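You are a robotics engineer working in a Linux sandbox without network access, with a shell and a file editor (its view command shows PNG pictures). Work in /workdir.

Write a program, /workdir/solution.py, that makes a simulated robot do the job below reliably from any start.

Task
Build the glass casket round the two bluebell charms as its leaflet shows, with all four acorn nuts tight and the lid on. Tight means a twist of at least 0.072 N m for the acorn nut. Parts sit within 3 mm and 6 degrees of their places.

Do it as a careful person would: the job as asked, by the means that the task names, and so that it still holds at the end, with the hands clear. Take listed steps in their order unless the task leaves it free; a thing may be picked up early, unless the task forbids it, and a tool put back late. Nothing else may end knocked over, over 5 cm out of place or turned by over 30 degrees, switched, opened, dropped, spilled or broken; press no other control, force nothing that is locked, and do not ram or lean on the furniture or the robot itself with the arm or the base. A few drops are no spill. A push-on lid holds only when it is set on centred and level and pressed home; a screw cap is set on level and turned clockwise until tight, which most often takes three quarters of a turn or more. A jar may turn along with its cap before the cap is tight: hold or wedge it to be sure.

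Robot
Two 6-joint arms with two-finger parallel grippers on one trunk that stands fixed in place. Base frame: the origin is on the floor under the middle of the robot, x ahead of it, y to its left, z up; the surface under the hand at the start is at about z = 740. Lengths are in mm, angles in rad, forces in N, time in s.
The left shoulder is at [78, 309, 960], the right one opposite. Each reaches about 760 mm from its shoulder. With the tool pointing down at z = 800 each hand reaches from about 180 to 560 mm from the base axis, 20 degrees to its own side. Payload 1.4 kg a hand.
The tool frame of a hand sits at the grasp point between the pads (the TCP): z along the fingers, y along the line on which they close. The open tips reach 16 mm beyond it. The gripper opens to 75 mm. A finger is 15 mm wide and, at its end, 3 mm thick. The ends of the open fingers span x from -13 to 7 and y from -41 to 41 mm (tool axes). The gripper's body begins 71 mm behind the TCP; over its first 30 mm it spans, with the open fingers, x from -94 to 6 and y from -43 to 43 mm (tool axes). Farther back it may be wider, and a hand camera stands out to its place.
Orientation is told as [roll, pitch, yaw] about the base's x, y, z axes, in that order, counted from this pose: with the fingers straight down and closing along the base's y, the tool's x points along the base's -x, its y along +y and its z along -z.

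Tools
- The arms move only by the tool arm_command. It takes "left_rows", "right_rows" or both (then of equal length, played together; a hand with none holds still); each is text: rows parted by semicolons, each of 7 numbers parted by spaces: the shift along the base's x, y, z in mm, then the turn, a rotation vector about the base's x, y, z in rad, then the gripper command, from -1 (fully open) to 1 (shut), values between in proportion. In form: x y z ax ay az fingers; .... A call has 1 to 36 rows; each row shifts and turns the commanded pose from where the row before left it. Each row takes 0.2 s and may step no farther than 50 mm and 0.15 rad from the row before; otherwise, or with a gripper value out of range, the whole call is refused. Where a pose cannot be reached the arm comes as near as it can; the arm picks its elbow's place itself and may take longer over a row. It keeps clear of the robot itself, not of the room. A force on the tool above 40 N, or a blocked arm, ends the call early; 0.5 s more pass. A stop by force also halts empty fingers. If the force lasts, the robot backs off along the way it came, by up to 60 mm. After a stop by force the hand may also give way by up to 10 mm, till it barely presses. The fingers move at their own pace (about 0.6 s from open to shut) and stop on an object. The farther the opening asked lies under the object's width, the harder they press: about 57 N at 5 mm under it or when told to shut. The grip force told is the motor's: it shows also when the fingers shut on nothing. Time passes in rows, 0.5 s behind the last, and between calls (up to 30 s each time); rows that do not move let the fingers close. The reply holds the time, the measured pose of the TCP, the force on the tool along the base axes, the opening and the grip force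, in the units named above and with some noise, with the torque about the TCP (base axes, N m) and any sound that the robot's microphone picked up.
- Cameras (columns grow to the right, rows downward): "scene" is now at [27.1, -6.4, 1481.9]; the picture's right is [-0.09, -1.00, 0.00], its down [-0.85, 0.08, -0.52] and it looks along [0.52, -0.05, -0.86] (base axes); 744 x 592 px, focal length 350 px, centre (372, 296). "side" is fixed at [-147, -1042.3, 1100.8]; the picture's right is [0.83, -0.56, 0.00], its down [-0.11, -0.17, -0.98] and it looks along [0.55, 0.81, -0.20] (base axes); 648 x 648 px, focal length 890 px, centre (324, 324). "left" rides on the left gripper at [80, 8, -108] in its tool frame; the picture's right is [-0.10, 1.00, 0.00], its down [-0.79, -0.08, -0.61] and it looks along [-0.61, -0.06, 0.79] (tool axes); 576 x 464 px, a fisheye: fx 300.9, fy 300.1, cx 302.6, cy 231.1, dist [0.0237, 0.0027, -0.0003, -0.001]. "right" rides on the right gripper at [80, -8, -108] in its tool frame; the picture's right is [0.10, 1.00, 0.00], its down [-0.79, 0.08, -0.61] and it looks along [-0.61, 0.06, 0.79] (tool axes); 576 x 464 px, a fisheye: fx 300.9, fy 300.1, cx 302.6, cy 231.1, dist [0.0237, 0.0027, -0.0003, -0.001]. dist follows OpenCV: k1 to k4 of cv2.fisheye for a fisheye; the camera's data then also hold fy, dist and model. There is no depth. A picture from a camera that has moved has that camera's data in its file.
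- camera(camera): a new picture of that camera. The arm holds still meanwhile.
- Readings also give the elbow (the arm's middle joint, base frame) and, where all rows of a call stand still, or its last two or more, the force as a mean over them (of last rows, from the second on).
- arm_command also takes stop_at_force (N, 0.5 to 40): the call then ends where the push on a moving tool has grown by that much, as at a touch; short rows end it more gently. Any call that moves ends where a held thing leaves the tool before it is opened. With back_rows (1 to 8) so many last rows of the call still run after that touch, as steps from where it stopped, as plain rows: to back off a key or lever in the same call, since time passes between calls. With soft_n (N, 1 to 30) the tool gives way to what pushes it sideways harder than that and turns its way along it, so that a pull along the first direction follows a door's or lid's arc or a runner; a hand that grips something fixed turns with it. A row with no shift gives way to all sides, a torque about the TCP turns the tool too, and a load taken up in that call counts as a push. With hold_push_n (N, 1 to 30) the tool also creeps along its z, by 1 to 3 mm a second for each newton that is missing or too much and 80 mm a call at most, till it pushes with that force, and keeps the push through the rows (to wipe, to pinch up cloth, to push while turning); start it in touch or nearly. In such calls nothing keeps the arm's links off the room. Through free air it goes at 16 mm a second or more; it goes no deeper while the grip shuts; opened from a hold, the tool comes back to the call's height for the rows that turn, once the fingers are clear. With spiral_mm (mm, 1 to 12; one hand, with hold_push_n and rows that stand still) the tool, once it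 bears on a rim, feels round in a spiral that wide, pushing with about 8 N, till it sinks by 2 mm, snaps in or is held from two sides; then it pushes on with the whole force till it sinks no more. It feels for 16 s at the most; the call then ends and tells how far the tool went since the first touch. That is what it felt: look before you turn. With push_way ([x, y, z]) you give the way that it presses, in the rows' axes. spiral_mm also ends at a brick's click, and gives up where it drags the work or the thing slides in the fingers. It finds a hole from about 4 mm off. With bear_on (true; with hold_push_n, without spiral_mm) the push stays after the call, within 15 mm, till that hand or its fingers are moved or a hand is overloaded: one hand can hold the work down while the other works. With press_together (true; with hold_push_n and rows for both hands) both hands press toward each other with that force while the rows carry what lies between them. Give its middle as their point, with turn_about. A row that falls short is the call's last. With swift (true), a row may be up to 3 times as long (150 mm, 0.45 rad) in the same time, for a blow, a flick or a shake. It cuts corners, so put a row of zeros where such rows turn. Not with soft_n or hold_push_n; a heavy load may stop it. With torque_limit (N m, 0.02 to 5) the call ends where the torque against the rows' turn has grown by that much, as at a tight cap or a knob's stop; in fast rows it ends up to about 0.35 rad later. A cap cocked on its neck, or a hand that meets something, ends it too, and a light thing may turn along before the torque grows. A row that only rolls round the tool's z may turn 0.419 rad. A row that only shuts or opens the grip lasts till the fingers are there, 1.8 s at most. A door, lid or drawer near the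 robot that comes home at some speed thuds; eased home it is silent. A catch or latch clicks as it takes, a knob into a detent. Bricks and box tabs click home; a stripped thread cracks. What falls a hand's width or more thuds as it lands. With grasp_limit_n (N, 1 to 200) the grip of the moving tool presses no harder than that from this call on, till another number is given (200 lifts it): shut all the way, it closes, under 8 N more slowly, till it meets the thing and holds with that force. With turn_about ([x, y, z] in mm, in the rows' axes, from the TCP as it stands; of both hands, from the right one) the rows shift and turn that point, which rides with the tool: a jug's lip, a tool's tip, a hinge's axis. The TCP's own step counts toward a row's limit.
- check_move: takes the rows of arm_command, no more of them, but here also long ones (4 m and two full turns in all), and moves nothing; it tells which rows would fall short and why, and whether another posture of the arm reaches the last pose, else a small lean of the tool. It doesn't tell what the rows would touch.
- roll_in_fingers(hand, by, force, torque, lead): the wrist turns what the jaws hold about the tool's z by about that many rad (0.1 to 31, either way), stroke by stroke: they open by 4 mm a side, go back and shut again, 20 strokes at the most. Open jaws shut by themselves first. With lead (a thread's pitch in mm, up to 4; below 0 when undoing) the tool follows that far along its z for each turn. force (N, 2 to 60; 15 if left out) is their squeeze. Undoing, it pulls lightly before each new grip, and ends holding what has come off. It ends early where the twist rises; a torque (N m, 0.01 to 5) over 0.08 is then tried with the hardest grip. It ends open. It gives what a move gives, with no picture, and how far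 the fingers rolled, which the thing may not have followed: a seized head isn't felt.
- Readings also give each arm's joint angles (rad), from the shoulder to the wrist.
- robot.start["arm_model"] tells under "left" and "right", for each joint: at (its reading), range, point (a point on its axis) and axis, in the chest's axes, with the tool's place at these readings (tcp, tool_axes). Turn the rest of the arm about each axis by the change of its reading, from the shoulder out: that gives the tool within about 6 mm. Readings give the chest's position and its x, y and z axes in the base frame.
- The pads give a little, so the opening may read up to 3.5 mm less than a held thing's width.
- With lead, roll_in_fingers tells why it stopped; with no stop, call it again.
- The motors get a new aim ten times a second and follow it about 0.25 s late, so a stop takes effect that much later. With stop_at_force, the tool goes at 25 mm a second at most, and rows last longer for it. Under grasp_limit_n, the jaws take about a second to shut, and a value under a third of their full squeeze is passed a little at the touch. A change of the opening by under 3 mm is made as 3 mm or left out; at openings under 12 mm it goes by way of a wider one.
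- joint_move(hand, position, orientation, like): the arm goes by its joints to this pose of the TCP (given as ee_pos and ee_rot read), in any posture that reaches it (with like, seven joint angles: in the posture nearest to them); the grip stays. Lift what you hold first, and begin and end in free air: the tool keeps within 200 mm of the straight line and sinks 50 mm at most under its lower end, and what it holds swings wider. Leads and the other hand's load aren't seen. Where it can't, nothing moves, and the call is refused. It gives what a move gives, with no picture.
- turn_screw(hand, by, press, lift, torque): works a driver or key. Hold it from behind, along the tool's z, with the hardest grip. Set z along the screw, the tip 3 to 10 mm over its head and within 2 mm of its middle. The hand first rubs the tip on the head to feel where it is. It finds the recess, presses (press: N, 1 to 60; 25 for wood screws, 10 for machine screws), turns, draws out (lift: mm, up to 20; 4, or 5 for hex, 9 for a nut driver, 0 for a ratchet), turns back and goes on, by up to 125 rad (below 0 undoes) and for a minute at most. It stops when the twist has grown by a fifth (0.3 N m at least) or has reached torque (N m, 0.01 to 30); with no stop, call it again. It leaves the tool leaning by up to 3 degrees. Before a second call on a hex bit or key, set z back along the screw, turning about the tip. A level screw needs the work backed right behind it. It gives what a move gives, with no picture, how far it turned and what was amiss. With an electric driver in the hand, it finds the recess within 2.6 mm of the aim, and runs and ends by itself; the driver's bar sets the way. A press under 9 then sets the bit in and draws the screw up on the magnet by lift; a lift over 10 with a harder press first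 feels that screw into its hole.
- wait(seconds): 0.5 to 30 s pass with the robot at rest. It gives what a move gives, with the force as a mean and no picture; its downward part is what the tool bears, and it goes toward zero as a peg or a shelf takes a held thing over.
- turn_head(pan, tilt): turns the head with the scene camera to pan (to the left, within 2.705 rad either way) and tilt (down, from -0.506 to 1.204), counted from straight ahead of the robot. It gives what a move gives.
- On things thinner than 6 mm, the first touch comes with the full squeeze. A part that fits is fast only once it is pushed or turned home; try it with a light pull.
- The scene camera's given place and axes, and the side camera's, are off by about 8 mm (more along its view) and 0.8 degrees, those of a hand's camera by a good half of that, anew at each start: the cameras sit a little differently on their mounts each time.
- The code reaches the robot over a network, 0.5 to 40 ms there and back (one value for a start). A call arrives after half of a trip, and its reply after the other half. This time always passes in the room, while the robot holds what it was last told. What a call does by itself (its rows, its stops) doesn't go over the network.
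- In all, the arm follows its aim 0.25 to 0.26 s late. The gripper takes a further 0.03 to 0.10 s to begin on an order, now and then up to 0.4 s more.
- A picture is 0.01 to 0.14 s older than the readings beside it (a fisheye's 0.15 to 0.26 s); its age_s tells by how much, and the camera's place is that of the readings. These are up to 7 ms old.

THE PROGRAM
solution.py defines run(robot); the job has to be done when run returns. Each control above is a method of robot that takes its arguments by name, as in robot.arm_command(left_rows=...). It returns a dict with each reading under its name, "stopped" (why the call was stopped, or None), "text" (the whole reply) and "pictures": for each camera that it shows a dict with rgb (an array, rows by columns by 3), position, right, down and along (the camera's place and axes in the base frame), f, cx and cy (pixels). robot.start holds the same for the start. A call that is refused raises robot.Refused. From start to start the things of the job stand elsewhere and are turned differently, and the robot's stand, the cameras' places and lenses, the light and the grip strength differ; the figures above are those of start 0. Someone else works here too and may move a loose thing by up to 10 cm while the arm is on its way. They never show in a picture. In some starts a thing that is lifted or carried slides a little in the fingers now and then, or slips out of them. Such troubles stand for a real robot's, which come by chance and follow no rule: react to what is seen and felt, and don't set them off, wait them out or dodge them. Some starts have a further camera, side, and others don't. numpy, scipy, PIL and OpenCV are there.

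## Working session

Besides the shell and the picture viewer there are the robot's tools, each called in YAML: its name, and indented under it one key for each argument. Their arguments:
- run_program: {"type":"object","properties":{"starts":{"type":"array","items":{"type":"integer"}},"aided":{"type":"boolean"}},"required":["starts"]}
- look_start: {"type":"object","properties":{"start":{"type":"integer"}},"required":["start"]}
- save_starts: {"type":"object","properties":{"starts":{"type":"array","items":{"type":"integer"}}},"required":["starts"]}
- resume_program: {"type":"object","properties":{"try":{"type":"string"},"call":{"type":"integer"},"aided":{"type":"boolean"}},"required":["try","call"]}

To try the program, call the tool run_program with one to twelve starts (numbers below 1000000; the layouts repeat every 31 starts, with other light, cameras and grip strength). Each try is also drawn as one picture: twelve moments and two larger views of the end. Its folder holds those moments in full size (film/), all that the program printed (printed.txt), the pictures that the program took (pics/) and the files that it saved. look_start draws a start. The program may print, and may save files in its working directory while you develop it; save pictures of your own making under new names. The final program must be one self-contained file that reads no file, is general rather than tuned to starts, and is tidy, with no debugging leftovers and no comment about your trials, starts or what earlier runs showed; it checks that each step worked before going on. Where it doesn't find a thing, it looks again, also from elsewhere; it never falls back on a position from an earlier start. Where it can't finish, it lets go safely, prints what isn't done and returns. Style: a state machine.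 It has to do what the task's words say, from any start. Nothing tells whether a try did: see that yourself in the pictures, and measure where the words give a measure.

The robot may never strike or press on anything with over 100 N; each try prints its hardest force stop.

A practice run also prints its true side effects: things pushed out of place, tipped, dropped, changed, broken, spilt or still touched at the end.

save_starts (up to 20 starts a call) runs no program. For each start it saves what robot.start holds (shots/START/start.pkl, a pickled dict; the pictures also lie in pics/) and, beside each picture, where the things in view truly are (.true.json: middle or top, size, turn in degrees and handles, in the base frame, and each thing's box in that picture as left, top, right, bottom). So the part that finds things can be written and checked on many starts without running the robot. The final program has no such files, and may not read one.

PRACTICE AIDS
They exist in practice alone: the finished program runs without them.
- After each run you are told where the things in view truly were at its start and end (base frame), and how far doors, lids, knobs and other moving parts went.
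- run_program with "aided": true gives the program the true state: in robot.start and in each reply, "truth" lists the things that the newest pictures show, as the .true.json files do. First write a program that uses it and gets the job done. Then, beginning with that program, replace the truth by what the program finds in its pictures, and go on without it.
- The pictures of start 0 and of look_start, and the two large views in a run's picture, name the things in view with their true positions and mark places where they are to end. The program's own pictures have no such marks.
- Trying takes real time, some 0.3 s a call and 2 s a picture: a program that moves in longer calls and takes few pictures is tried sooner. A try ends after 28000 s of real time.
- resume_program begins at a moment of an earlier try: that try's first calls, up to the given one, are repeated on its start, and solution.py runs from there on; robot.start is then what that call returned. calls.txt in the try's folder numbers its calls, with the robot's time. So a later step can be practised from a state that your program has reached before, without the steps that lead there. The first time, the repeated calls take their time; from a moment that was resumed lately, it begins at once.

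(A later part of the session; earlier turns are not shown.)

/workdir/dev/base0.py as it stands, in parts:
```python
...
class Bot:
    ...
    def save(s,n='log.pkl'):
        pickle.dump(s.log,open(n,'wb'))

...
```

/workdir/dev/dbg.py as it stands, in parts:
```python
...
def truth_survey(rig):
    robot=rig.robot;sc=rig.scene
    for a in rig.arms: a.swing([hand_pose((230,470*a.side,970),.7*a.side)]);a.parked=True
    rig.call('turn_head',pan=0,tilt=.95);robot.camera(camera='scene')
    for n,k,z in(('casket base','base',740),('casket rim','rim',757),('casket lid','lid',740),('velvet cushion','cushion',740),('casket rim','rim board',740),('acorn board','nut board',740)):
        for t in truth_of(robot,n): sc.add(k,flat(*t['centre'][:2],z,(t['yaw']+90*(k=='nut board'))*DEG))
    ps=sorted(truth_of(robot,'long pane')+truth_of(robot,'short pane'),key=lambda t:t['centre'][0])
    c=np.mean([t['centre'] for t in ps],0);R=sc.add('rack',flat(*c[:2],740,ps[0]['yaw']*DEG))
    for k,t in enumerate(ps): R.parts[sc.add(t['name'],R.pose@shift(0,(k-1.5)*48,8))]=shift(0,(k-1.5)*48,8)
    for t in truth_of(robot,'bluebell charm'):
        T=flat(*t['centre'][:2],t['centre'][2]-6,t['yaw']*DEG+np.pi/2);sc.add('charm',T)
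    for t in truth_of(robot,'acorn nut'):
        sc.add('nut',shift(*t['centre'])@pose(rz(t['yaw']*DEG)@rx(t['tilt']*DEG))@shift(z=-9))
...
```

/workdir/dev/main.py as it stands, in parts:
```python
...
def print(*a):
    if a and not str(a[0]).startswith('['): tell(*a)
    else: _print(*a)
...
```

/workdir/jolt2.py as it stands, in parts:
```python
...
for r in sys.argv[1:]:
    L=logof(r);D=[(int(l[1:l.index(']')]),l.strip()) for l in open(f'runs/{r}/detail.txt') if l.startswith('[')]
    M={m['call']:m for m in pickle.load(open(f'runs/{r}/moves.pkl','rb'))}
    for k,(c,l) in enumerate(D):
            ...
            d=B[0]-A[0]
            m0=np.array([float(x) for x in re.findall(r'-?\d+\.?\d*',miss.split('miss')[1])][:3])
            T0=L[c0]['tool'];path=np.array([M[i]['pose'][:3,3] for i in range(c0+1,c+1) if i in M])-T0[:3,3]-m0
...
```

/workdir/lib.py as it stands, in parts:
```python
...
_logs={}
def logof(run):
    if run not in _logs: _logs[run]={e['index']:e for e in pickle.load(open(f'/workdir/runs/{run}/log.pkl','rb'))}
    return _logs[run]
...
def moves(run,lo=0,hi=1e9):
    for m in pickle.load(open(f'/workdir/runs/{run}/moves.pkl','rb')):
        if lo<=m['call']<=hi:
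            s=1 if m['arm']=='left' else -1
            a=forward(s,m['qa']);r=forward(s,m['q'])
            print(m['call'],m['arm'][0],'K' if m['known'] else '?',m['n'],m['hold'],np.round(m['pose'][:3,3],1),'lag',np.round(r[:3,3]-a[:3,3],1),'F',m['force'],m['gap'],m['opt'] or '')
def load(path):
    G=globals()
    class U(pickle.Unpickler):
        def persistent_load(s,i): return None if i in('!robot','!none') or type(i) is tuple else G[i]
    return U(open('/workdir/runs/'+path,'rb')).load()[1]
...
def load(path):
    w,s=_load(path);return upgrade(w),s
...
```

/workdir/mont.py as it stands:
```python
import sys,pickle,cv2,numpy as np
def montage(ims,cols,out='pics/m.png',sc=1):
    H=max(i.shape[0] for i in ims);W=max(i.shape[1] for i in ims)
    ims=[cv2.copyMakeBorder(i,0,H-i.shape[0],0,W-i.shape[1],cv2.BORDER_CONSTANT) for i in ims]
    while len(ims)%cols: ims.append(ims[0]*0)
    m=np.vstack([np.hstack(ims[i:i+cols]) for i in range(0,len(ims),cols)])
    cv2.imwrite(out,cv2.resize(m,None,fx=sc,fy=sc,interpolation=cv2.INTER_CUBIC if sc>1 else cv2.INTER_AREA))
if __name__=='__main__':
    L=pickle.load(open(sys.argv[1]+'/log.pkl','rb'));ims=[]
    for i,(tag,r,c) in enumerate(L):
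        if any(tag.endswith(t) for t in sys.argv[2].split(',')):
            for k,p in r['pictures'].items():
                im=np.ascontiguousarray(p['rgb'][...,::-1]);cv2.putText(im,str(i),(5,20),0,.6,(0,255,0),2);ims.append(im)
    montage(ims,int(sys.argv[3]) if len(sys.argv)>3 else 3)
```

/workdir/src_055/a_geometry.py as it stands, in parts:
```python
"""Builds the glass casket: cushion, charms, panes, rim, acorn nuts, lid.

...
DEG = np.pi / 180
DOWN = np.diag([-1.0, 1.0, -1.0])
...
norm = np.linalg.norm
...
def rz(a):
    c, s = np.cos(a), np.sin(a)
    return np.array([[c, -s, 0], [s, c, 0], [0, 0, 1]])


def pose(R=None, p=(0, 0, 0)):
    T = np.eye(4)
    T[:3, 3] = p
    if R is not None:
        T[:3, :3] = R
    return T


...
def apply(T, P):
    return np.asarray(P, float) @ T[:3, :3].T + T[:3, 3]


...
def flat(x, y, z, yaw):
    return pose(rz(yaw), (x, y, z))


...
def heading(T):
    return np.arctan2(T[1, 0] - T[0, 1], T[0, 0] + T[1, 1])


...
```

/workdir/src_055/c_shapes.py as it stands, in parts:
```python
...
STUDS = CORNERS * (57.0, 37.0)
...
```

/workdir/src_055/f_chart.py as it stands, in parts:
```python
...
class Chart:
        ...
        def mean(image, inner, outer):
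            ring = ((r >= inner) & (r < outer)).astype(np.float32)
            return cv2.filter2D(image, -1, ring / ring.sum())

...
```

```bash
cd /workdir && cat src/d_arm.py
```

```text
# ---------------------------------------------------------------- one arm

# An arm's errors: joint zeros, give under gravity and play (shoulder turn, two wrist joints); the tool's seat; the arm's stand.
JOINTS, SEAT, STAND = slice(0, 13), slice(13, 19), slice(19, 25)
ERROR_UNITS = np.r_[[DEG] * 13, np.repeat([1, DEG, 1, DEG], 3)]
ERROR_SPREAD = ERROR_UNITS * np.r_[0.5, 0.3, 0.4, 2.5, 2, 2, 0.03, 0.06, 0.15, 0.25, 0.04, 0.05, 0.06,
                                   0.5, 0.5, 0.5, 0.15, 0.15, 0.15, 1.2, 1.2, 0.8, 0.2, 0.35, 0.05]
PLAY = 0.15 * DEG


def typical_errors(side):
    return ERROR_UNITS * np.r_[0, 0.4, 0.4, 0, 0, 0, 0.06, 0.04, 0.48, 0.34, -0.12, 0.05, 0.14,
                               -0.25, 0, -0.15, 0.18, -0.3, 0, 0, 0, 0.7, 0.2 * side, -0.78, 0]


def error_basis(side, q, slack):
    """Matrix that turns the error parameters into link angles minus motor angles."""
    torque = gravity_torques(side, q)
    basis = np.c_[np.eye(6), np.diag(torque - (0, 10, 4.8, 0, 0, 0))[:, 1:5], np.zeros((6, 3))]
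    basis[0, 10] = slack
    basis[3, 11], basis[4, 12] = np.tanh(torque[3:5] / 0.04)
    return basis


class Arm:
    """Moves a hand to true poses. `aim` is the commanded pose in the motors' own reckoning."""

    def __init__(self, rig, name):
        self.rig, self.name, self.side = rig, name, 1 if name == "left" else -1
        self.errors = typical_errors(self.side)
        # The readings give the right place in the middle of the arm's range, whatever the joints' zeros.
        self.middle = np.array([400.0, 300 * self.side, 950])
        _, points, axes = chain(self.side, inverse(self.side, hand_pose(self.middle, 0))[0])
        self.trim = np.cross(axes, points - self.middle).T
        self.mount = nominal_mount(self.side)
        self.q, self.slack, self.grip = None, 0.0, -1.0
        self.note(rig.robot.start)
        self.aim, self.aim_known, self.rows_played = self.reading, False, 0

    def note(self, reply):
        roll, pitch, yaw = reply[self.name + "_ee_rot"]
        self.reading = pose(rz(yaw) @ ry(pitch) @ rx(roll) @ DOWN, reply[self.name + "_ee_pos"])
        q = inverse(self.side, self.reading)[0]
        if self.q is not None:
            self.slack = np.clip(self.slack + (q[0] - self.q[0]) / PLAY, -1, 1)
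        self.q, self.gap = q, reply[self.name + "_finger_gap"]
        self.force = np.array(reply[self.name + "_force"])

    @property
    def stand(self):
        return shift(*(self.middle + self.trim @ self.errors[:6])) @ twist(self.errors[STAND]) @ shift(*-self.middle)

    def links(self, q, slack=0.0):
        return q + error_basis(self.side, q, slack) @ self.errors[JOINTS]

    def true(self, q, slack=0.0):
        return self.stand @ forward(self.side, self.links(q, slack)) @ twist(self.errors[SEAT])

    def solve(self, T):
        """The links' angles at a true pose, and the reach that is left."""
        return inverse(self.side, inv(self.stand) @ T)

    @property
    def pose(self):
        return self.true(self.q, self.slack)

    def motors(self, T):
        links = self.solve(T @ inv(twist(self.errors[SEAT])))[0]
        q = links - self.errors[:6]
        return q + links - self.links(q)

    def spare(self, T):
        """Reach to spare at a pose, in mm; it is negative, too, near the end of a joint's range."""
        links, reach = self.solve(T)
        q = links - self.errors[:6]
        room = min((q - JOINT_LOW).min(), (JOINT_HIGH - q).min()) - 0.06
        extension = norm(FOREARM) * np.cos(q[2] - np.arctan2(FOREARM[2], FOREARM[0]))
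        motor_reach = UPPER_ARM + norm(FOREARM) - np.sqrt(UPPER_ARM ** 2 + FOREARM @ FOREARM + 2 * UPPER_ARM * extension)
        return min(reach, motor_reach, 1000 * room)

    def azimuth(self, p):
        d = np.asarray(p)[:2] - shoulder(self.side)[:2]
        return np.arctan2(d[1], d[0])

    def distance(self, p):
        return norm(np.asarray(p)[:2] - shoulder(self.side)[:2])

    def rows(self, aims, hold):
        steps = [between(a, b) for a, b in zip([self.aim] + aims, aims)] + [np.zeros(6)] * hold
        return [" ".join("%.5f" % v for v in (*step, self.grip)) for step in steps]

    def send(self, aims, hold=2, **options):
        """Plays a row for each aim. Returns why the robot stopped early, or None."""
        rows = self.rows(aims, hold)
        self.aim, self.rows_played = ([self.aim] + aims)[-1], self.rows_played + len(aims)
        for i in range(0, len(rows), 36):
            reply = self.rig.call("arm_command", **{self.name + "_rows": ";".join(rows[i:i + 36])}, **options)
            if reply["stopped"]:
                break
        if reply["stopped"]:
            self.lose_aim()
        return reply["stopped"]

    def lose_aim(self):
        self.aim, self.aim_known = self.reading, False

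    def regain_aim(self):
        """In free air, sets the commanded pose to a known one: it is lost at a stop, and drifts a little with each row."""
        if self.aim_known and self.rows_played < 150:
            return
        aim = self.aim if self.aim_known else self.reading
        R = aim[:3, :3] @ DOWN
        angles = [np.arctan2(R[2, 1], R[2, 2]), -np.arcsin(R[2, 0]), np.arctan2(R[1, 0], R[0, 0])]
        try:
            self.rig.call("joint_move", hand=self.name, position=aim[:3, 3].tolist(),
                          orientation=[float(a) for a in angles], like=np.insert(self.q, 2, 0).tolist())
            self.aim, self.aim_known = aim, True
        except self.rig.robot.Refused:
            self.aim = aim
        self.rows_played = 0

    def swing_aims(self, goals, pace):
        aims, q0 = [], inverse(self.side, self.aim)[0]
        for goal in goals:
            q1 = self.motors(goal)
            way = [forward(self.side, q0 + (q1 - q0) * u) for u in np.linspace(0, 1, 7)]
            steps = np.array([between(a, b) for a, b in zip(way, way[1:])]) * 6
            length = max(norm(steps[:, :3], axis=1).max(), norm(steps[:, 3:], axis=1).max() * 290)
            aims += [forward(self.side, q0 + (q1 - q0) * u) for u in eased(length, pace)]
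            q0 = q1
        return aims

    def swing(self, goals, pace=36.0, hold=2):
        """Goes through the poses by the joints."""
        stopped = self.send(self.swing_aims(goals, pace), hold)
        lag = between(self.aim, self.reading)
        if norm(lag[:3]) > 11 or norm(lag[3:]) > 2.5 * DEG:
            self.lose_aim()
        return stopped

    def barred(self, goals):
        """Whether the robot would stop a swing short, to keep its arms apart."""
        aims = self.swing_aims(goals, 36)
        rows = self.rows(aims[::-1 - len(aims) // 36][::-1], 0)
        return bool(rows) and "would meet" in self.rig.robot.check_move(**{self.name + "_rows": ";".join(rows)})["text"]

    def glide(self, goal, pace=12.0, hold=2, start=None, **options):
        """Moves the aim along a straight line by as much as lies between `start` (the hand) and the goal."""
        start = self.pose if start is None else start
        step = between(start, goal)
        first, aims = forward(self.side, self.motors(start)), []
        for u in eased(max(norm(step[:3]), norm(step[3:]) * 200), pace):
            there = forward(self.side, self.motors(moved(start, step * u)))
            aims.append(pose(there[:3, :3] @ first[:3, :3].T @ self.aim[:3, :3],
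                             self.aim[:3, 3] + there[:3, 3] - first[:3, 3]))
        return self.send(aims, hold, **options)

    def nudge(self, move, **options):
        return self.glide(shift(*move) @ self.pose, **options)

    def rise(self, height, pace=10.0):
        """Lifts the hand straight up, as far as the arm reaches."""
        goal = shift(z=height) @ self.pose
        while goal[2, 3] > self.pose[2, 3] + 8 and self.spare(goal) < min(0, self.spare(self.pose)):
            goal = shift(z=-3) @ goal
        for _ in range(3):
            if goal[2, 3] - self.pose[2, 3] < 3:
                break
            self.glide(shift(z=max(self.push, -5) + 5) @ goal, pace, hold=1)

    def settle(self, goal, within=(1.0, 1.0, 2.0), turn=0.6 * DEG, tries=6):
        """Corrects the hand's place until it is within the bounds, unless something holds it back."""
        for _ in range(tries):
            now = self.pose
            miss = goal[:3, 3] - now[:3, 3]
            if (abs(miss) < within).all() and norm(log(goal[:3, :3] @ now[:3, :3].T)) < turn:
                return True
            move, lead = miss * (abs(miss) > 0.5 * np.array(within)), self.aim[:3, 3] - self.reading[:3, 3]
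            resisted = move[2] < 0 and self.push > 11 or lead[:2] @ unit(move[:2]) > 13
            if resisted or self.glide(pose(goal[:3, :3], now[:3, 3] + move), hold=1):
                break
        return False

    def open_to(self, gap):
        self.grip = float(np.clip(1 - gap / 37.5, -1, 1))
        self.send([], hold=2)

    @property
    def push(self):
        """How far the aim lies below the hand: some mm in free air, and about 1 more for each newton."""
        return self.reading[2, 3] - self.aim[2, 3]

    def relax(self, push=0.0):
        if self.aim_known and self.push > push + 1:
            self.send([shift(z=self.push - push) @ self.aim], hold=0)

    def shut(self, force):
        self.grip = 1.0
        for _ in range(3):
            if not self.send([], hold=2, grasp_limit_n=force):
                break
        return self.gap

    def look(self):
        view = View(self.rig.robot.camera(camera=self.name)["pictures"][self.name])
        view.arm, view.q, view.slack, view.gap = self, self.q, self.slack, self.gap
        view.pose = self.pose @ self.mount
        for solid in gripper_solids(self.gap):
            view.hide(apply(inv(self.mount), solid))
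        if self.gap > 70:
            self.open_view = copy.copy(view)
        return view

    def find_mount(self, views):
        """Finds the camera's true seat from the open fingers in its pictures."""
        shape, nominal = open_gripper_shape(self.side), nominal_mount(self.side)
        spread, bare = (6, 6, 6, 0.01, 0.01, 0.01), [View(view.picture) for view in views]
        for view in bare:
            view.pose = nominal
        guesses = [shift(*nominal[:3, 2] * z) for z in range(-15, 16, 3)]
        seat = best(refine([view], shape, guess, spread, prior=np.eye(4))
                    for view in bare[:3] for guess in slide(view, shape, guesses, 20)[:3])
        seat = refine(bare, shape, seat.pose, spread, 3, np.eye(4))
        self.mount = inv(seat.pose) @ nominal
        return seat.score


def eased(length, pace):
    """Fractions of a way, in steps no longer than `pace`, with a gentle start and end."""
    count = int(np.ceil(length / pace + 1e-9))
    if count < 3:
        return np.arange(1, count + 1) / count
    steps = np.r_[0.4, np.ones(count), 0.6, 0.25]
    return np.cumsum(steps) / steps.sum()


# ---------------------------------------------------------------- both arms and their calibration

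class Rig:
    """The robot. Sightings of parts that rest on the table tell how far its arms are from their readings."""

    def __init__(self, robot):
        self.robot, self.scene = robot, Scene()
        self.arms = [Hand(self, "left"), Hand(self, "right")]
        self.left, self.right = self.arms
        self.anchors, self.levels, self.sightings, self.calibrated = [], [], [], False
        self.covariance = np.diag(np.tile(ERROR_SPREAD, 2) ** 2)

    def call(self, control, **arguments):
        self.reply = getattr(self.robot, control)(**arguments)
        for arm in self.arms:
            arm.note(self.reply)
        return self.reply

    def other(self, arm):
        return self.arms[arm is self.left]

    def _misfit(self, arm, q, slack, seen, anchor):
        """Where a part was seen relative to its anchor, and how that changes with the parameters."""
        n = len(ERROR_SPREAD)
        tool, (_, points, axes) = arm.true(q, slack), chain(arm.side, arm.links(q, slack))
        T, W = tool @ arm.mount @ seen, flat(*self.anchors[anchor])
        p = T[:3, 3]
        J, i, k = np.zeros((6, 2 * n + 4 * len(self.anchors))), n * self.arms.index(arm), 2 * n + 4 * anchor
        own = J[:, i:i + n]
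        axes = axes @ arm.stand[:3, :3].T
        own[:, JOINTS] = np.c_[np.cross(axes, p - apply(arm.stand, points)), axes].T @ error_basis(arm.side, q, slack)
        own[:3, :6] += arm.trim
        for part, frame, pivot in ((SEAT, tool[:3, :3], tool[:3, 3]), (STAND, np.eye(3), arm.middle)):
            own[:, part] = np.block([[frame, np.cross(frame.T, p - pivot).T], [0 * frame, frame]])
        J[0, k] = J[1, k + 1] = J[2, k + 2] = J[5, k + 3] = -1
        return between(W, T), J

    def learn(self, view, fit, level, anchor=None):
        """Takes in a sighting of a part lying at that level. Returns its anchor: a new one if it has moved."""
        noise = np.linalg.inv(fit.information + np.diag([0.1] * 3 + [1e3] * 3))
        noise = 3 * noise + np.diag([0.45] * 3 + [0.07 * DEG] * 3) ** 2
        sighting = (view.arm, view.q, view.slack, inv(view.pose) @ fit.pose)
        if anchor is not None:
            miss, J = self._misfit(*sighting, anchor)
            if miss @ np.linalg.solve(J @ self.covariance @ J.T + noise, miss) > 90:
                anchor = None
        if anchor is None:
            anchor = len(self.anchors)
            self.anchors.append(np.array([*fit.pose[:2, 3], level, heading(fit.pose)]))
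            self.levels.append(level)
        self.sightings.append((*sighting, anchor, np.linalg.inv(noise)))
        self._solve()
        view.pose = view.arm.true(view.q, view.slack) @ view.arm.mount
        fit.pose = view.pose @ sighting[3]
        return anchor

    def _solve(self):
        n = len(ERROR_SPREAD)
        prior = np.r_[np.tile(ERROR_SPREAD, 2), np.tile([300, 300, 0.5, 3], len(self.anchors))] ** -2.0
        for k in range(12):
            distrust = 0.5 if k < 5 and not self.calibrated else 1
            H, g = np.diag(prior), np.zeros(len(prior))
            g[:2 * n] = prior[:2 * n] * np.concatenate([arm.errors - typical_errors(arm.side) for arm in self.arms])
            g[2 * n + 2::4] = prior[2 * n + 2::4] * (np.array(self.anchors)[:, 2] - self.levels)
            for *sighting, weight in self.sightings:
                miss, J = self._misfit(*sighting)
                used = np.flatnonzero(J.any(0))
                JW = J[:, used].T @ weight / (1 + miss @ weight @ miss / 12) ** distrust
                H[np.ix_(used, used)] += JW @ J[:, used]
                g[used] += JW @ miss
            self.covariance = np.linalg.inv(H)
            step = -self.covariance @ g
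            for arm, change in zip(self.arms, step[:2 * n].reshape(2, n)):
                arm.errors += change
            for anchor, change in zip(self.anchors, step[2 * n:].reshape(-1, 4)):
                anchor += change
            if -step @ g < 0.3 and distrust == 1:
                break
```

```bash
cd /workdir && cat > bias.py <<'E'
from lib import *
import lib,re
rows=[]
for r in sys.argv[1:]:
    try: L=logof(r)
    except Exception as x: continue
    D=[(int(l[1:l.index(']')]),l.strip()) for l in open(f'runs/{r}/detail.txt') if l.startswith('[')]
    M={m['call']:m for m in pickle.load(open(f'runs/{r}/moves.pkl','rb'))}
    for k,(c,l) in enumerate(D):
        if 'on stud' in l:
            c0,miss=next((a,b) for a,b in D[k::-1] if ' miss [' in b);c1,st=next(((a,b) for a,b in D[k:] if 'started' in b),(None,None))
            if c1 is None or c0 not in L: continue
            e=L[c0];tr=e.get('truth')
            if not tr: continue
            b=[t for t in tr if t['name']=='casket base']
            if not b: continue
            B=flat(*b[0]['centre'][:2],740,b[0]['yaw']*DEG)
            nut=(e['tool']@e['hold'])[:3,3]
            ns=[np.array(t['centre']) for t in tr if t['name']=='acorn nut']
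            if not ns: continue
            n=min(ns,key=lambda p:norm(p-nut-(0,0,9)))
            if norm(n-nut-(0,0,9))>6: continue
            studs=apply(B,np.c_[STUDS,np.zeros(4)]);s=studs[norm((studs-n)[:,:2],axis=1).argmin()]
            true=(n-s)[:2]
            bel=np.array([float(x) for x in re.findall(r'-?\d+\.?\d*',miss.split('miss')[1])[:2]])
            R=rz(heading(e['tool']@pose(DOWN)))[:2,:2]
            m1=np.array([float(x) for x in re.findall(r'-?\d+\.?\d*',st.split('started')[1])[:3]])
            R1=rz(heading(L[c1]['tool']@pose(DOWN)))[:2,:2]
            rows.append((M[c]['arm'][0]=='l',*((true-bel)@R),*(true-bel),*(m1[:2]@R1),m1[2],'True' in st))
    lib._logs.clear()
rows=np.array(rows,float);np.save('bias.npy',rows)
for a in (0,1):
    x=rows[rows[:,0]==a];print('left' if a else 'right',len(x),'true-believed tool',x[:,1:3].mean(0),x[:,1:3].std(0),'base',x[:,3:5].mean(0),x[:,3:5].std(0))
    x=x[(x[:,-1]==1)&(norm(x[:,5:7],axis=1)<2)];print('   after stroke (tool)',x[:,5:7].mean(0),x[:,5:7].std(0))
E
ls runs | cut -c1-3 | uniq -c | tail -16; python3 bias.py $(ls runs | grep '^04[2-9]_\|^05')
```

```text
      1 040
      1 041
     12 042
      1 043
      1 044
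      1 045
     12 046
      1 047
     12 048
      1 049
      1 050
      1 051
      1 052
      1 053
      1 054
     12 055
right 45 true-believed tool [-0.09 -0.3 ] [0.86 0.69] base [0.24 0.2 ] [0.71 0.84]
   after stroke (tool) [ 0.24 -0.08] [0.66 0.44]
left 37 true-believed tool [-0.4  -0.31] [0.95 0.86] base [ 0.17 -0.5 ] [0.94 0.86]
   after stroke (tool) [ 0.11 -0.04] [0.38 0.27]
```

```bash
cd /workdir && grep -h "started\|pulled" runs/055_*/detail.txt runs/048_*/detail.txt | cut -c1-110 | awk '{printf "%s;  ", $0} NR%2==0{print ""}' | sed 's/  */ /g' | head -70; sed -n 1,140p src/e_scene.py
```

```text
[762] started [-0.32 0.49 2.63] True; [886] started [-0.52 -0.18 2.44] True; 
[1051] started [0.13 0.86 3.84] True; [1212] started [-0.3 -0.28 4.31] True; 
[785] started [-0.81 -0.02 3.25] True; [925] started [-0.11 -0.21 4.12] True; 
[1095] started [ 0.07 -0.69 2.55] True; [1254] started [-0.32 -0.08 2.89] True; 
[616] started [ 0.18 -0.28 2.96] True; [733] started [ 2.38 -0.64 4.26] False; 
[736] pulled False (0.16 0.37 11.37 | -0.27 0.41 -0.13) -1.5; [766] started [0.35 0.07 3.39] True; 
[1162] started [-0.08 -0.03 2.28] True; [1335] started [ 0.15 -0.11 3.14] True; 
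[796] started [0.76 2.26 3.49] True; [664] started [-0.15 -0.47 3.64] True; 
[803] started [-0.03 -0.62 2.43] True; [939] started [ 0.12 -0.03 2.39] True; 
[1104] started [-0.08 -0.34 3.14] True; [638] started [-0.16 -0.88 3.53] True; 
[710] started [-0.26 0.62 2.22] True; [841] started [-0.79 -0.17 2.92] True; 
[970] started [-0.24 0.36 2.73] True; [1100] started [-0.04 0.43 4.17] True; 
[766] started [ 0.25 -0.07 2.88] True; [919] started [-0.3 0.01 2.07] True; 
[1100] started [-0.38 0.92 3.99] True; [1239] started [-0.29 0.43 2.48] True; 
[988] started [-0.33 -0.79 3.3 ] True; [792] started [0.29 1.04 2.47] True; 
[958] started [-0.23 1.01 2.81] True; [1124] started [-0.1 -0.06 3.06] True; 
[1262] started [-0.63 -0.49 2.19] True; [745] started [0.75 0.9 3.11] True; 
[893] started [0.22 0.08 2.49] True; [1026] started [-0.03 0.05 2.16] True; 
[1181] started [ 0.25 -1.44 2.58] True; [650] started [-0.29 0.16 2.36] True; 
[786] started [-0.18 0.19 2.03] True; [916] started [-0.42 -0.11 3.02] True; 
[1054] started [-0.36 0.15 1.82] True; [667] started [ 0.41 -0.36 2.67] True; 
[820] started [-0.41 -0.19 1.96] True; [960] started [0.43 0.36 3.79] True; 
[1093] started [0.17 0.03 1.92] True; [699] started [-0.61 -0.83 1.98] True; 
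[840] started [ 0.07 -1.1 2.08] True; [680] started [-0.01 -0.57 2.75] True; 
[808] started [ 0.3 -0.33 3.7 ] True; [955] started [-0.88 -0.67 2.87] True; 
[1099] started [ 0.33 -0.09 2.6 ] True; [679] started [-0.5 -0.31 2.73] True; 
[831] started [-0.79 0.04 3.97] True; [966] started [-0.3 0.48 2.69] True; 
[1128] started [-0.72 -0.43 1.98] True; [632] started [0.88 0.34 3.42] True; 
[795] started [ 0.48 -0.2 3.32] True; [903] started [-0.17 -0.01 2.24] True; 
[1056] started [-0.15 0.91 3.84] True; [551] started [0.2 0.5 2.47] True; 
[709] started [-2.3 -6.85 5.5 ] False; [712] pulled False (6.07 4.46 7.76 | 0.78 -1.18 -0.81) -5.41; 
[746] started [0.76 0.03 3.76] True; [880] started [0.58 0.21 2.28] True; 
[1039] started [0.32 0.19 1.91] True; [820] started [ 0.58 -0.78 3.35] True; 
[989] started [-0.14 -0.15 3.02] True; [1115] started [ 0.48 -0.49 1.71] True; 
[1270] started [ 0.06 -0.14 3.35] True; [572] started [-0.34 -0.58 3.49] True; 
[746] started [-0.03 -0.77 2.21] True; [907] started [-0.03 -0.06 3.69] True; 
[1076] started [-0.54 -0.37 2.36] True; [741] started [ 0.49 -0.01 3.18] True; 
[882] started [-0.74 -0.37 3.91] True; [1084] started [ 2.4 -2.18 4.95] True; 
[667] started [ 0.51 -0.95 3.57] True; [821] started [ 0.44 -1.94 0.85] True; 
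[991] started [-2.05 -0.22 0.94] True; [1142] started [-0.41 -0.33 2.96] True; 
[740] started [ 0.28 -0.68 2.88] True; [898] started [-0.06 -1.18 2.78] True; 
[1069] started [0.27 0.23 1.78] True; [1201] started [ 0.2 -0.07 2.4 ] True; 


# ---------------------------------------------------------------- what is on the table

def centred(x, y, low, high):
    return (-x, -y, low), (x, y, high)


def patch(x, y, z, pitch=12.0):
    return [(a, b, z) for a in np.linspace(-x, x, int(2 * x / pitch) + 2) for b in np.linspace(-y, y, int(2 * y / pitch) + 2)]


def frame(x, y, z, pitch=10.0):
    return [p for p in patch(x, y, z, pitch) if abs(p[0]) == x or abs(p[1]) == y]


def pane_shape(half):
    shape = Shape()
    add_pane(shape, half)
    return shape


SHAPES = {"base": base_shape(), "rim": rim_shape(), "lid": lid_shape(), "cushion": cushion_shape(),
          "disc": disc_shape(), "bail": add_bail(Shape()), "charm": add_bail(disc_shape()),
          "nut": nut_shape(), "walled base": base_shape((0, 1, 2, 10, 11)), "rack": rack_shape((0, 0, 0, 0)),
          "nut board": Convex(np.array(frame(135, 35, 0) + frame(135, 35, BOARD))),
          "long pane": pane_shape(54), "short pane": pane_shape(34)}
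SOLIDS = {
    "base": [centred(65, 45, 0, FLOOR)] + [((x - 6, y - 6, 0), (x + 6, y + 6, POST_TOP)) for x, y in STUDS]
    + [((x - 2, y - 2, 0), (x + 2, y + 2, STUD_TOP)) for x, y in STUDS],
    "rim": [((-64, y - 6.5, 0), (64, y + 6.5, RIM_THICK)) for y in (-37.5, 37.5)]
    + [((x - 6.5, -44, 0), (x + 6.5, 44, RIM_THICK)) for x in (-57.5, 57.5)],
    "lid": [centred(56, 36, 0, 10), centred(7, 7, 0, 26)],
    "cushion": [centred(49, 29, 0, 12)],
    "charm": [centred(16.5, 7, 0, 8), centred(7, 16.5, 0, 8), centred(13, 13, 0, 11), ((0, -5, 2), (35, 5, 7))],
    "nut": [centred(6, 6, 0, 14), centred(3, 3, 0, 18)],
    "rack": [centred(65, 95, 0, BOARD)] + [((-29, y - 8, 0), (29, y + 8, 20)) for y in (-72, -24, 24, 72)],
    "long pane": [centred(54, 1.5, 0, PANE_HEIGHT)],
    "short pane": [centred(34, 1.5, 0, PANE_HEIGHT)],
    "rim board": [centred(70, 50, 0, BOARD)] + [((x - 4, -46, 0), (x + 4, 46, RIM_REST)) for x in (-36, 36)],
    "nut board": [centred(135, 35, 0, BOARD)],
    "bead board": [centred(85, 75, 0, BOARD), centred(62, 62, 0, 30), ((-70, -330, 0), (70, -110, 70)), ((-90, -520, 0), (90, -330, 140))],
    "leaflet": [((z * LEAFLET_LEAN - 3, -214, 0), (200, 214, z + 20)) for z in range(0, 260, 20)],
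    "wall": [((15, -900, 0), (300, 900, 900))],
    "slab": [((-200, -445, 810), (155, 445, 890))],
    "guard": [((-200, -460, 795), (172, 460, 900))],
}


class Thing:
    def __init__(self, kind, T):
        self.anchor, self.groove, self.seat, self.parts, self.views = None, None, None, {}, []
        self.seated, self.doubtful, self.misses, self.drags, self.failures = False, False, 0, 0, []
        self.become(kind, T)

    def become(self, kind, T):
        self.kind, self.pose, self.solids, self.studied = kind, T, np.array(SOLIDS[kind], float), False

    @property
    def shape(self):
        if not self.parts:
            return SHAPES[self.kind]
        walled = any(part.kind == "rim" for part in self.parts)
        shape = Shape().join(SHAPES["walled base" if walled else self.kind], np.eye(4))
        for part, seat in self.parts.items():
            shape.join(part.shape, seat, edges=part.kind == "rim" and part.seated or self.kind == "rack")
        return shape

    def put(self, T):
        """Sets the pose of the thing and of the parts that it carries."""
        self.pose = T
        for part, seat in self.parts.items():
            part.pose = T @ seat

    @property
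    def middle(self):
        return apply(self.pose, self.solids[0].mean(0))

    def corners(self):
        return apply(self.pose, box_corners(self.solids[:, 0].min(0), self.solids[:, 1].max(0)))

    def bodies(self, first=0):
        return [apply(self.pose, box_corners(low, high)) for low, high in self.solids[first:]]

    @property
    def place(self):
        return self.pose[:3, 3]

    def distance(self, points):
        """How far each point is outside the thing."""
        local = apply(inv(self.pose), points)[:, None]
        outside = np.maximum(self.solids[:, 0] - local, local - self.solids[:, 1])
        return (norm(np.maximum(outside, 0), axis=2) + np.minimum(outside.max(2), 0)).min(1)

    def skin(self, pitch=9.0):
        """Points all over the thing's boxes, in its own frame."""
        grids = [itertools.product(*(np.linspace(a, b, int((b - a) / pitch) + 2) for a, b in zip(low, high)))
                 for low, high in self.solids]
        return np.array([point for grid in grids for point in grid])


class Scene:
    def __init__(self):
        self.things, self.outline = [], None

    def add(self, kind, T):
        self.things.append(Thing(kind, T))
        return self.things[-1]

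    def all(self, *kinds):
        return [thing for thing in self.things if thing.kind in kinds]

    def one(self, kind):
        return self.all(kind)[0]

    def inside(self, points):
        """How far points are from the table's edge, inward."""
        return np.array([cv2.pointPolygonTest(self.outline, (float(p[0]), float(p[1])), True) for p in points])

    def free_around(self, points, ignore=()):
        """For points on the table, the distance to the nearest thing or edge."""
        points = np.c_[points[:, :2], np.full(len(points), TABLE + 4)]
        return np.min([self.inside(points)] + [thing.distance(points) for thing in self.things if thing not in ignore], axis=0)

    def clearance(self, points, ignore=(), table=True):
        """The least distance of the points from the things and the table."""
        least = min(points[:, 2].min() - TABLE, 40) if table else 40
        for thing in self.things:
            if thing in ignore:
                continue
            corners = thing.corners()
            near = points[((points > corners.min(0) - least) & (points < corners.max(0) + least)).all(1)]
            if len(near):
                least = min(least, thing.distance(near).min())
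            if least <= 0:
                break
        return least


# ---------------------------------------------------------------- moving among the things
```

```bash
cd /workdir && sed -n 140,300p src/e_scene.py; grep -n "PLATES" src/*.py | head -3; grep -h "pulled" runs/04[2-9]_*/detail.txt | head -8; cat ed.py dev/dbg.py | head -120
```

```text
# ---------------------------------------------------------------- moving among the things

SPARE = 18.0


class Hand(Arm):
    """An arm that knows the scene and what it holds."""

    def __init__(self, rig, name):
        super().__init__(rig, name)
        self.scene, self.held, self.hold, self.least_gap = rig.scene, None, None, 0.0
        self.parked = self.busy = False

    def send(self, aims, hold=2, **options):
        stopped = super().send(aims, hold, **options)
        if self.held is not None:
            self.held.put(self.pose @ self.hold)
            thing, slipped = self.held, "left the tool" in (stopped or "")
            if slipped:
                super().send([], hold=4)
            if self.gap < self.least_gap:
                self.held = None
                thing.put(flat(*thing.place[:2], TABLE, heading(thing.pose)))
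                raise Lost(thing, "slipped out of the fingers")
            if slipped:
                raise Lost(thing, "has shifted in the fingers")
        return stopped

    def points(self, gap=None):
        points = hand_points(self.gap if gap is None else gap)
        return points if self.held is None else np.vstack([points, apply(self.hold, self.held.skin())])

    def room(self, T, gap=None, ignore=(), table=True):
        return self.scene.clearance(placed(self.side, T, self.points(gap)), (*ignore, self.held), table)

    def way_room(self, poses):
        """The least clearance, from the things and the other arm, on the way that `swing` takes through the poses."""
        points, least, other = self.points(), 40, self.rig.other(self)
        neighbour = None if other.parked else cKDTree(limb(other.side, other.pose))
        joints = [inverse(self.side, T)[0] for T in poses]
        for q0, q1 in zip(joints, joints[1:]):
            for u in np.linspace(0, 1, int(abs(q1 - q0).max() / 0.04) + 3):
                T = forward(self.side, q0 + (q1 - q0) * u)
                least = min(least, self.scene.clearance(placed(self.side, T, points), [self.held]))
                if neighbour is not None:
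                    least = min(least, neighbour.query(limb(self.side, T))[0].min() - 18)
                if least < 0:
                    return least
        return least

    def within_reach(self, T, spare=SPARE):
        """The pose, drawn toward the shoulder and with the fingers swung outward as far as it has to be."""
        inward = -np.r_[unit(T[:2, 3] - shoulder(self.side)[:2]), 0]
        for _ in range(60):
            q, reach = self.solve(T)
            if reach < spare:
                T = shift(*3 * inward) @ T
            elif 1000 * (JOINT_HIGH[3] - 0.06 - q[3] + self.errors[3]) < spare:
                T = moved(T, np.r_[inward, np.cross(UP, inward) * DEG])
            else:
                break
        return T

    def raised(self, T, level, inward):
        rise = max(level - apply(T, self.points())[:, 2].min(), 0)
        back = unit(shoulder(self.side)[:2] - T[:2, 3]) * np.clip(self.distance(T[:3, 3]) - 280, 0, inward)
        return self.within_reach(shift(*back, rise) @ T) if rise or inward else T

    def travel(self, goal):
        """Goes to a pose, over the things where the direct way is not clear."""
        other = self.rig.other(self)
        if not other.parked and not other.busy:
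            other.park()
        self.parked = False
        self._route(goal)

    def ways_to(self, goal):
        """Ways to a pose, from low to high, each with the clearance that it lacks."""
        start = self.pose
        if norm(between(start, goal)[:3]) < 60 and self.way_room([start, goal]) >= min(20, self.room(start), self.room(goal)) - 1.5:
            yield 0, [goal]
        for level, inward in [(level, 0) for level in range(750, 961, 30)] + [(870, 80), (930, 80), (900, 160)]:
            aloft = [self.raised(T, level, inward) for T in (start, goal)]
            lack = max(20 - self.way_room(aloft), *(min(20, self.room(T)) - 1.5 - self.way_room([T, high])
                                                    for T, high in zip((start, goal), aloft)))
            yield lack + 100 * (min(self.spare(T) for T in aloft) < -30), aloft + [goal]

    def way_to(self, goal):
        alone, tight = self.rig.other(self).parked, []
        for lack, way in self.ways_to(goal):
            if lack > 0:
                tight.insert(0, (lack, way))
            elif alone or not self.barred(way):
                return way
        tight.sort(key=lambda entry: entry[0])
        for lack, way in tight:
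            if lack < tight[0][0] + 5 and (alone or not self.barred(way)):
                return way
        raise Trouble("the %s arm finds no way past the other one" % self.name)

    def _route(self, goal):
        for _ in range(2):
            way = self.way_to(goal)
            if not self.aim_known and self.room(self.pose) < 12 and len(way) > 1:
                self.glide(way[0], pace=20, hold=0)
            if self.room(self.pose) >= 12:
                self.regain_aim()
            stopped = self.swing([T for T in way if T is goal or norm(between(self.pose, T)) > 3], pace=36 if self.held is None else 24)
            if stopped:
                raise Trouble("the %s arm was stopped: %s" % (self.name, stopped))
            miss = between(self.pose, goal)
            if norm(miss[:3]) < 25 and norm(miss[3:]) < 8 * DEG:
                return
            say('   SHORT', dif(self.pose, goal), self.rig.reply['text'][:300])
        raise Trouble("the %s hand does not get to its place" % self.name)

    @property
    def home(self):
        return hand_pose((200, 500 * self.side, 1000), 0.95 * self.side)

    def park(self):
        """Takes the hand out of the way; the other one first, where that bars its way."""
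        other = self.rig.other(self)
        try:
            self._route(self.home)
        except Trouble:
            if other.parked or other.held is not None:
                raise
            other._route(other.home)
            other.parked = True
            self._route(self.home)
        self.parked = True

    def viewpoint(self, target, turn=0.0, tilt=0.0, lean=0.0, distance=90.0, aside=(15, 0)):
        """A clear pose within reach, near the one asked for, from which the camera sees the target."""
        for more_tilt, more_distance in sorted(itertools.product(np.arange(0, 0.9, 0.1), range(0, 160, 15)),
                                               key=lambda more: more[0] * 150 + more[1]):
            for less_turn in (1, 0.7, 0.4, 0):
                T = hand_pose((0, 0, 0), self.azimuth(target) + turn * less_turn, tilt + more_tilt, lean)
                T[:3, 3] = target - T[:3, :3] @ (*aside, distance + more_distance)
                if self.spare(T) > SPARE and self.distance(T[:3, 3]) > 170 and self.room(T) > 20:
                    return T
        raise Trouble("the %s hand finds no place to look from" % self.name)

    def overlook(self, target, turn):
        """A clear pose from which the camera looks down on a small thing, steeply and from near by. With its cost."""
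        choices = []
        for pitch, roll, ahead, distance in itertools.product(
                np.arange(-0.3, 1.1, 0.1), np.sign(turn) * np.arange(0.4, 2, 0.3), (-30, 0, 40, 80), (55, 75, 100, 140, 190)):
            R = rz(self.azimuth(target)) @ ry(-pitch) @ rz(roll) @ DOWN
            T = pose(R, target - R @ (ahead, 0, distance))
            line = target - apply(T, self.mount[:3, 3])
            slope = np.arccos(-unit(line)[2])
            cost = norm(line) + 150 * abs(slope - 0.45) + 20 * abs(roll - turn) + 30 * abs(pitch) + 0.2 * abs(ahead)
            choices.append((cost + 100 * (ahead < 0 and distance < 140), T))
        return next(((cost, T) for cost, T in sorted(choices, key=lambda choice: choice[0])
                     if self.spare(T) > SPARE and self.distance(T[:3, 3]) > 150 and self.room(T, 75) > 20), (np.inf, None))
src/f_sight.py:12:PLATES = ("base", "cushion", "rack", "rim board", "nut board")
src/f_sight.py:31:    bodies = [body for thing in but if thing.kind not in ("wall", "guard") for body in thing.bodies(plates and thing.kind in PLATES)]
src/f_small.py:12:    for thing in scene.all(*PLATES):
[1397]    started [-0.23 -0.99  2.89] pulled [-0.28  0.05  0.12] (-1.60 0.36 1.95 | 0.25 0.59 -0.20) -10.32
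[1545]    started [-0.21 -0.16  3.93] pulled [-0.16 -0.05  0.24] (-2.25 1.12 1.93 | 0.40 0.80 -0.16) -10.01
[1706]    started [-1.44 -0.75  2.02] pulled [-0.29 -0.06  0.11] (-4.11 2.06 1.98 | 0.45 0.93 -0.32) -6.49
[1864]    started [ 0.28 -0.12  4.05] pulled [-0.19  0.27 -2.04] (-4.11 4.42 1.74 | 1.01 0.90 -0.23) -6.6
[829]    started [-0.32 -0.4   3.38] pulled [-0.03 -0.14  0.42] (-3.75 1.62 2.77 | 0.27 0.87 0.01) -6.43
[990]    started [-0.98 -0.41  2.69] pulled [ 0.09 -0.04  0.25] (-2.01 1.21 1.28 | 0.27 0.53 -0.52) -7.81
[1187]    started [-0.75 -1.03  3.68] pulled [-0.05 -0.07 -0.06] (-1.14 0.21 1.64 | 0.05 0.38 -0.24) -7.41
[1342]    started [-0.4  -0.43  3.02] pulled [-0.02 -0.15  0.17] (-0.50 -0.66 1.38 | -0.18 0.25 -0.40) -7.61
import re
def rep(f,a,b,new):
    s=open('/workdir/src/'+f).read();i=s.index(a);j=s.index(b,i) if b else len(s);open('/workdir/src/'+f,'w').write(s[:i]+new+s[j:])
def su(f,a,b):
    s=open('/workdir/src/'+f).read();assert s.count(a)==1,(f,a,s.count(a));open('/workdir/src/'+f,'w').write(s.replace(a,b))
import pickle, time, traceback, io, base64, zlib
np.set_printoptions(precision=2, suppress=True, linewidth=170)
LOG=[]
CALLS=[0]
def say(*a): print('[%d]'%CALLS[0],*[np.round(x,2) if isinstance(x,(float,np.floating)) else x for x in a])
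def show(T): return '(%.1f %.1f %.1f yaw %.1f slant %.1f)'%(*T[:3,3],heading(T)/DEG,slant(T)/DEG)
def dif(A,B):
    e=between(A,B);return '(%.2f %.2f %.2f | %.2f %.2f %.2f)'%(*e[:3],*e[3:]/DEG)
class Spy:
    def __init__(s,r): s.r=r; s.start=r.start; s.Refused=r.Refused; s.last_truth=None; s.see(r.start)
    def see(s,rep):
        if rep.get('truth'): s.last_truth=rep['truth']
    def __getattr__(s,n):
        def f(**k):
            CALLS[0]+=1
            rep=getattr(s.r,n)(**k); s.see(rep)
            if rep.get('stopped'): say('STOP',n,rep['stopped'])
            if 'sound' in rep.get('text','') or 'hear' in rep.get('text',''): say('SOUND',[l for l in rep['text'].split('\n') if 'sound' in l or 'hear' in l])
            return rep
        return f
_look=Arm.look
def look(self,*a,**k):
    v=_look(self,*a,**k); v.index=CALLS[0]
    LOG.append(dict(index=v.index,arm=self.name,q=v.q,slack=v.slack,gap=v.gap,pose=v.pose,tool=self.pose,mount=self.mount,errors=self.errors.copy(),lens={k:x for k,x in v.picture.items()},
        things=[(t.kind,t.pose.copy()) for t in self.scene.things],hold=self.hold,truth=self.rig.robot.last_truth))
    LOG[-1]['lens']['rgb']=cv2.imencode('.png',v.rgb)[1]
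    return v
Arm.look=look
def dump(): pickle.dump(LOG,open('log.pkl','wb'))
class _P(pickle.Pickler):
    def persistent_id(s,o):
        if isinstance(o,type) and globals().get(o.__name__) is o: return o.__name__
        if isinstance(o,Spy): return '!robot'
        if isinstance(o,View): return ('!view',{k:v for k,v in o.picture.items() if k!='rgb'},cv2.imencode('.png',o.hidden)[1].tobytes())
def checkpoint(name,obj):
    f=io.BytesIO();_P(f).dump((CALLS[0],obj));open('ck_%s.pkl'%name,'wb').write(f.getvalue());say('CHECKPOINT',name)
def blank(lens,h):
    h=cv2.imdecode(np.frombuffer(h,np.uint8),0);v=View({**lens,'rgb':np.zeros(h.shape+(3,),np.uint8)});v.hidden=h;return v
def restore(robot,data=None):
    class U(pickle.Unpickler):
        def persistent_load(s,i): return robot if i=='!robot' else None if i=='!none' else blank(*i[1:]) if type(i) is tuple else globals()[i]
    CALLS[0],obj=U(io.BytesIO(data or zlib.decompress(base64.b64decode(RESUME[min(RESUME,key=lambda t:abs(t-robot.start['time']))])))).load()
    w=obj[0];old=w.__dict__.pop('seated',[])
    for t in w.scene.things: t.__dict__.setdefault('seated',t in old);t.__dict__.setdefault('failures',[]);t.__dict__.setdefault('drags',0)
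    for a in w.arms: a.__dict__.setdefault('rows_played',999)
    if not w.scene.all('guard'): w.scene.add('guard',np.eye(4))
    w.__dict__.setdefault('forgotten',[]);w.__dict__.setdefault('vain_searches',0);w.__dict__.setdefault('comebacks',0);w.__dict__.setdefault('bad_sites',[]);w.__dict__.setdefault('usual_cost',4)
    for t in w.scene.things: t.__dict__.setdefault('seat',w.base.parts.get(t));t.__dict__.setdefault('doubtful',False)
    upgrade_arms(w)
    return obj
def upgrade_arms(w):
    if len(w.left.errors)==25: return
    for a in w.arms:
        a.errors=np.r_[a.errors,np.zeros(6)];a.middle=np.array([400.,300*a.side,950]);_,points,axes=chain(a.side,inverse(a.side,hand_pose(a.middle,0))[0]);a.trim=np.cross(axes,points-a.middle).T
    if w.sightings:
        old=np.array(w.anchors)[:,:3].copy()
        for _ in range(3): w._solve()
        T=rigid_match(old,np.array(w.anchors)[:,:3])
        for t in w.scene.things+[w.site]*bool(w.site):
            if t.kind not in('slab','guard'): t.pose=T@t.pose
        w.head_error=T@w.head_error;w.scene.outline=apply(T,np.c_[w.scene.outline,0*w.scene.outline[:,0]])[:,:2].astype(np.float32)
def truth_of(robot,name): return [t for t in robot.last_truth if t['name']==name]
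def truth_survey(rig):
    robot=rig.robot;sc=rig.scene
    for a in rig.arms: a.swing([hand_pose((230,470*a.side,970),.7*a.side)]);a.parked=True
    rig.call('turn_head',pan=0,tilt=.95);robot.camera(camera='scene')
    for n,k,z in(('casket base','base',740),('casket rim','rim',757),('casket lid','lid',740),('velvet cushion','cushion',740),('casket rim','rim board',740),('acorn board','nut board',740)):
        for t in truth_of(robot,n): sc.add(k,flat(*t['centre'][:2],z,(t['yaw']+90*(k=='nut board'))*DEG))
    ps=sorted(truth_of(robot,'long pane')+truth_of(robot,'short pane'),key=lambda t:t['centre'][0])
    c=np.mean([t['centre'] for t in ps],0);R=sc.add('rack',flat(*c[:2],740,ps[0]['yaw']*DEG))
    for k,t in enumerate(ps): R.parts[sc.add(t['name'],R.pose@shift(0,(k-1.5)*48,8))]=shift(0,(k-1.5)*48,8)
    for t in truth_of(robot,'bluebell charm'):
        T=flat(*t['centre'][:2],t['centre'][2]-6,t['yaw']*DEG+np.pi/2);sc.add('charm',T)
    for t in truth_of(robot,'acorn nut'):
        sc.add('nut',shift(*t['centre'])@pose(rz(t['yaw']*DEG)@rx(t['tilt']*DEG))@shift(z=-9))
def guarded(f):
    def run(robot):
        t0=time.time()
        try: f(Spy(robot))
        except Exception: print(traceback.format_exc()[-600:])
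        finally: dump();say('real time',time.time()-t0)
    return run
MOVES=[]
_send=Arm.send
def send(self,aims,hold=2,**o):
    q0=self.q;r=_send(self,aims,hold,**o)
    MOVES.append(dict(call=CALLS[0],arm=self.name,known=self.aim_known,q0=q0,q=self.q,qa=inverse(self.side,self.aim)[0],n=len(aims),hold=hold,force=self.force,pose=self.pose,gap=self.gap,opt=o));return r
Arm.send=send
_dump=dump
def dump(): _dump();pickle.dump(MOVES,open('moves.pkl','wb'))
_sight=sight
def sight(rig,view,thing,*a,**k):
    old=thing.pose;an=thing.anchor;r=_sight(rig,view,thing,*a,**k)
    if not QUIET or not r: say('sight',view.arm.name,thing.kind,r,dif(old,thing.pose),an,thing.anchor)
    return r
QUIET=False
_say=say
DETAIL=[]
def say(*a):
    line='[%d] '%CALLS[0]+' '.join(str(np.round(x,2) if isinstance(x,(float,np.floating)) else x) for x in a)
    DETAIL.append(line)
    if not QUIET: print(line)
def tell(*a): say(*a);QUIET and print(DETAIL[-1])
_dump2=dump
def dump(): _dump2();open('detail.txt','w').write('\n'.join(DETAIL)+'\n')
def sight(rig,view,thing,*a,**k):
    old=thing.pose;an=thing.anchor;r=_sight(rig,view,thing,*a,**k);say('sight',view.arm.name,thing.kind,r,dif(old,thing.pose),an,thing.anchor);return r
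```

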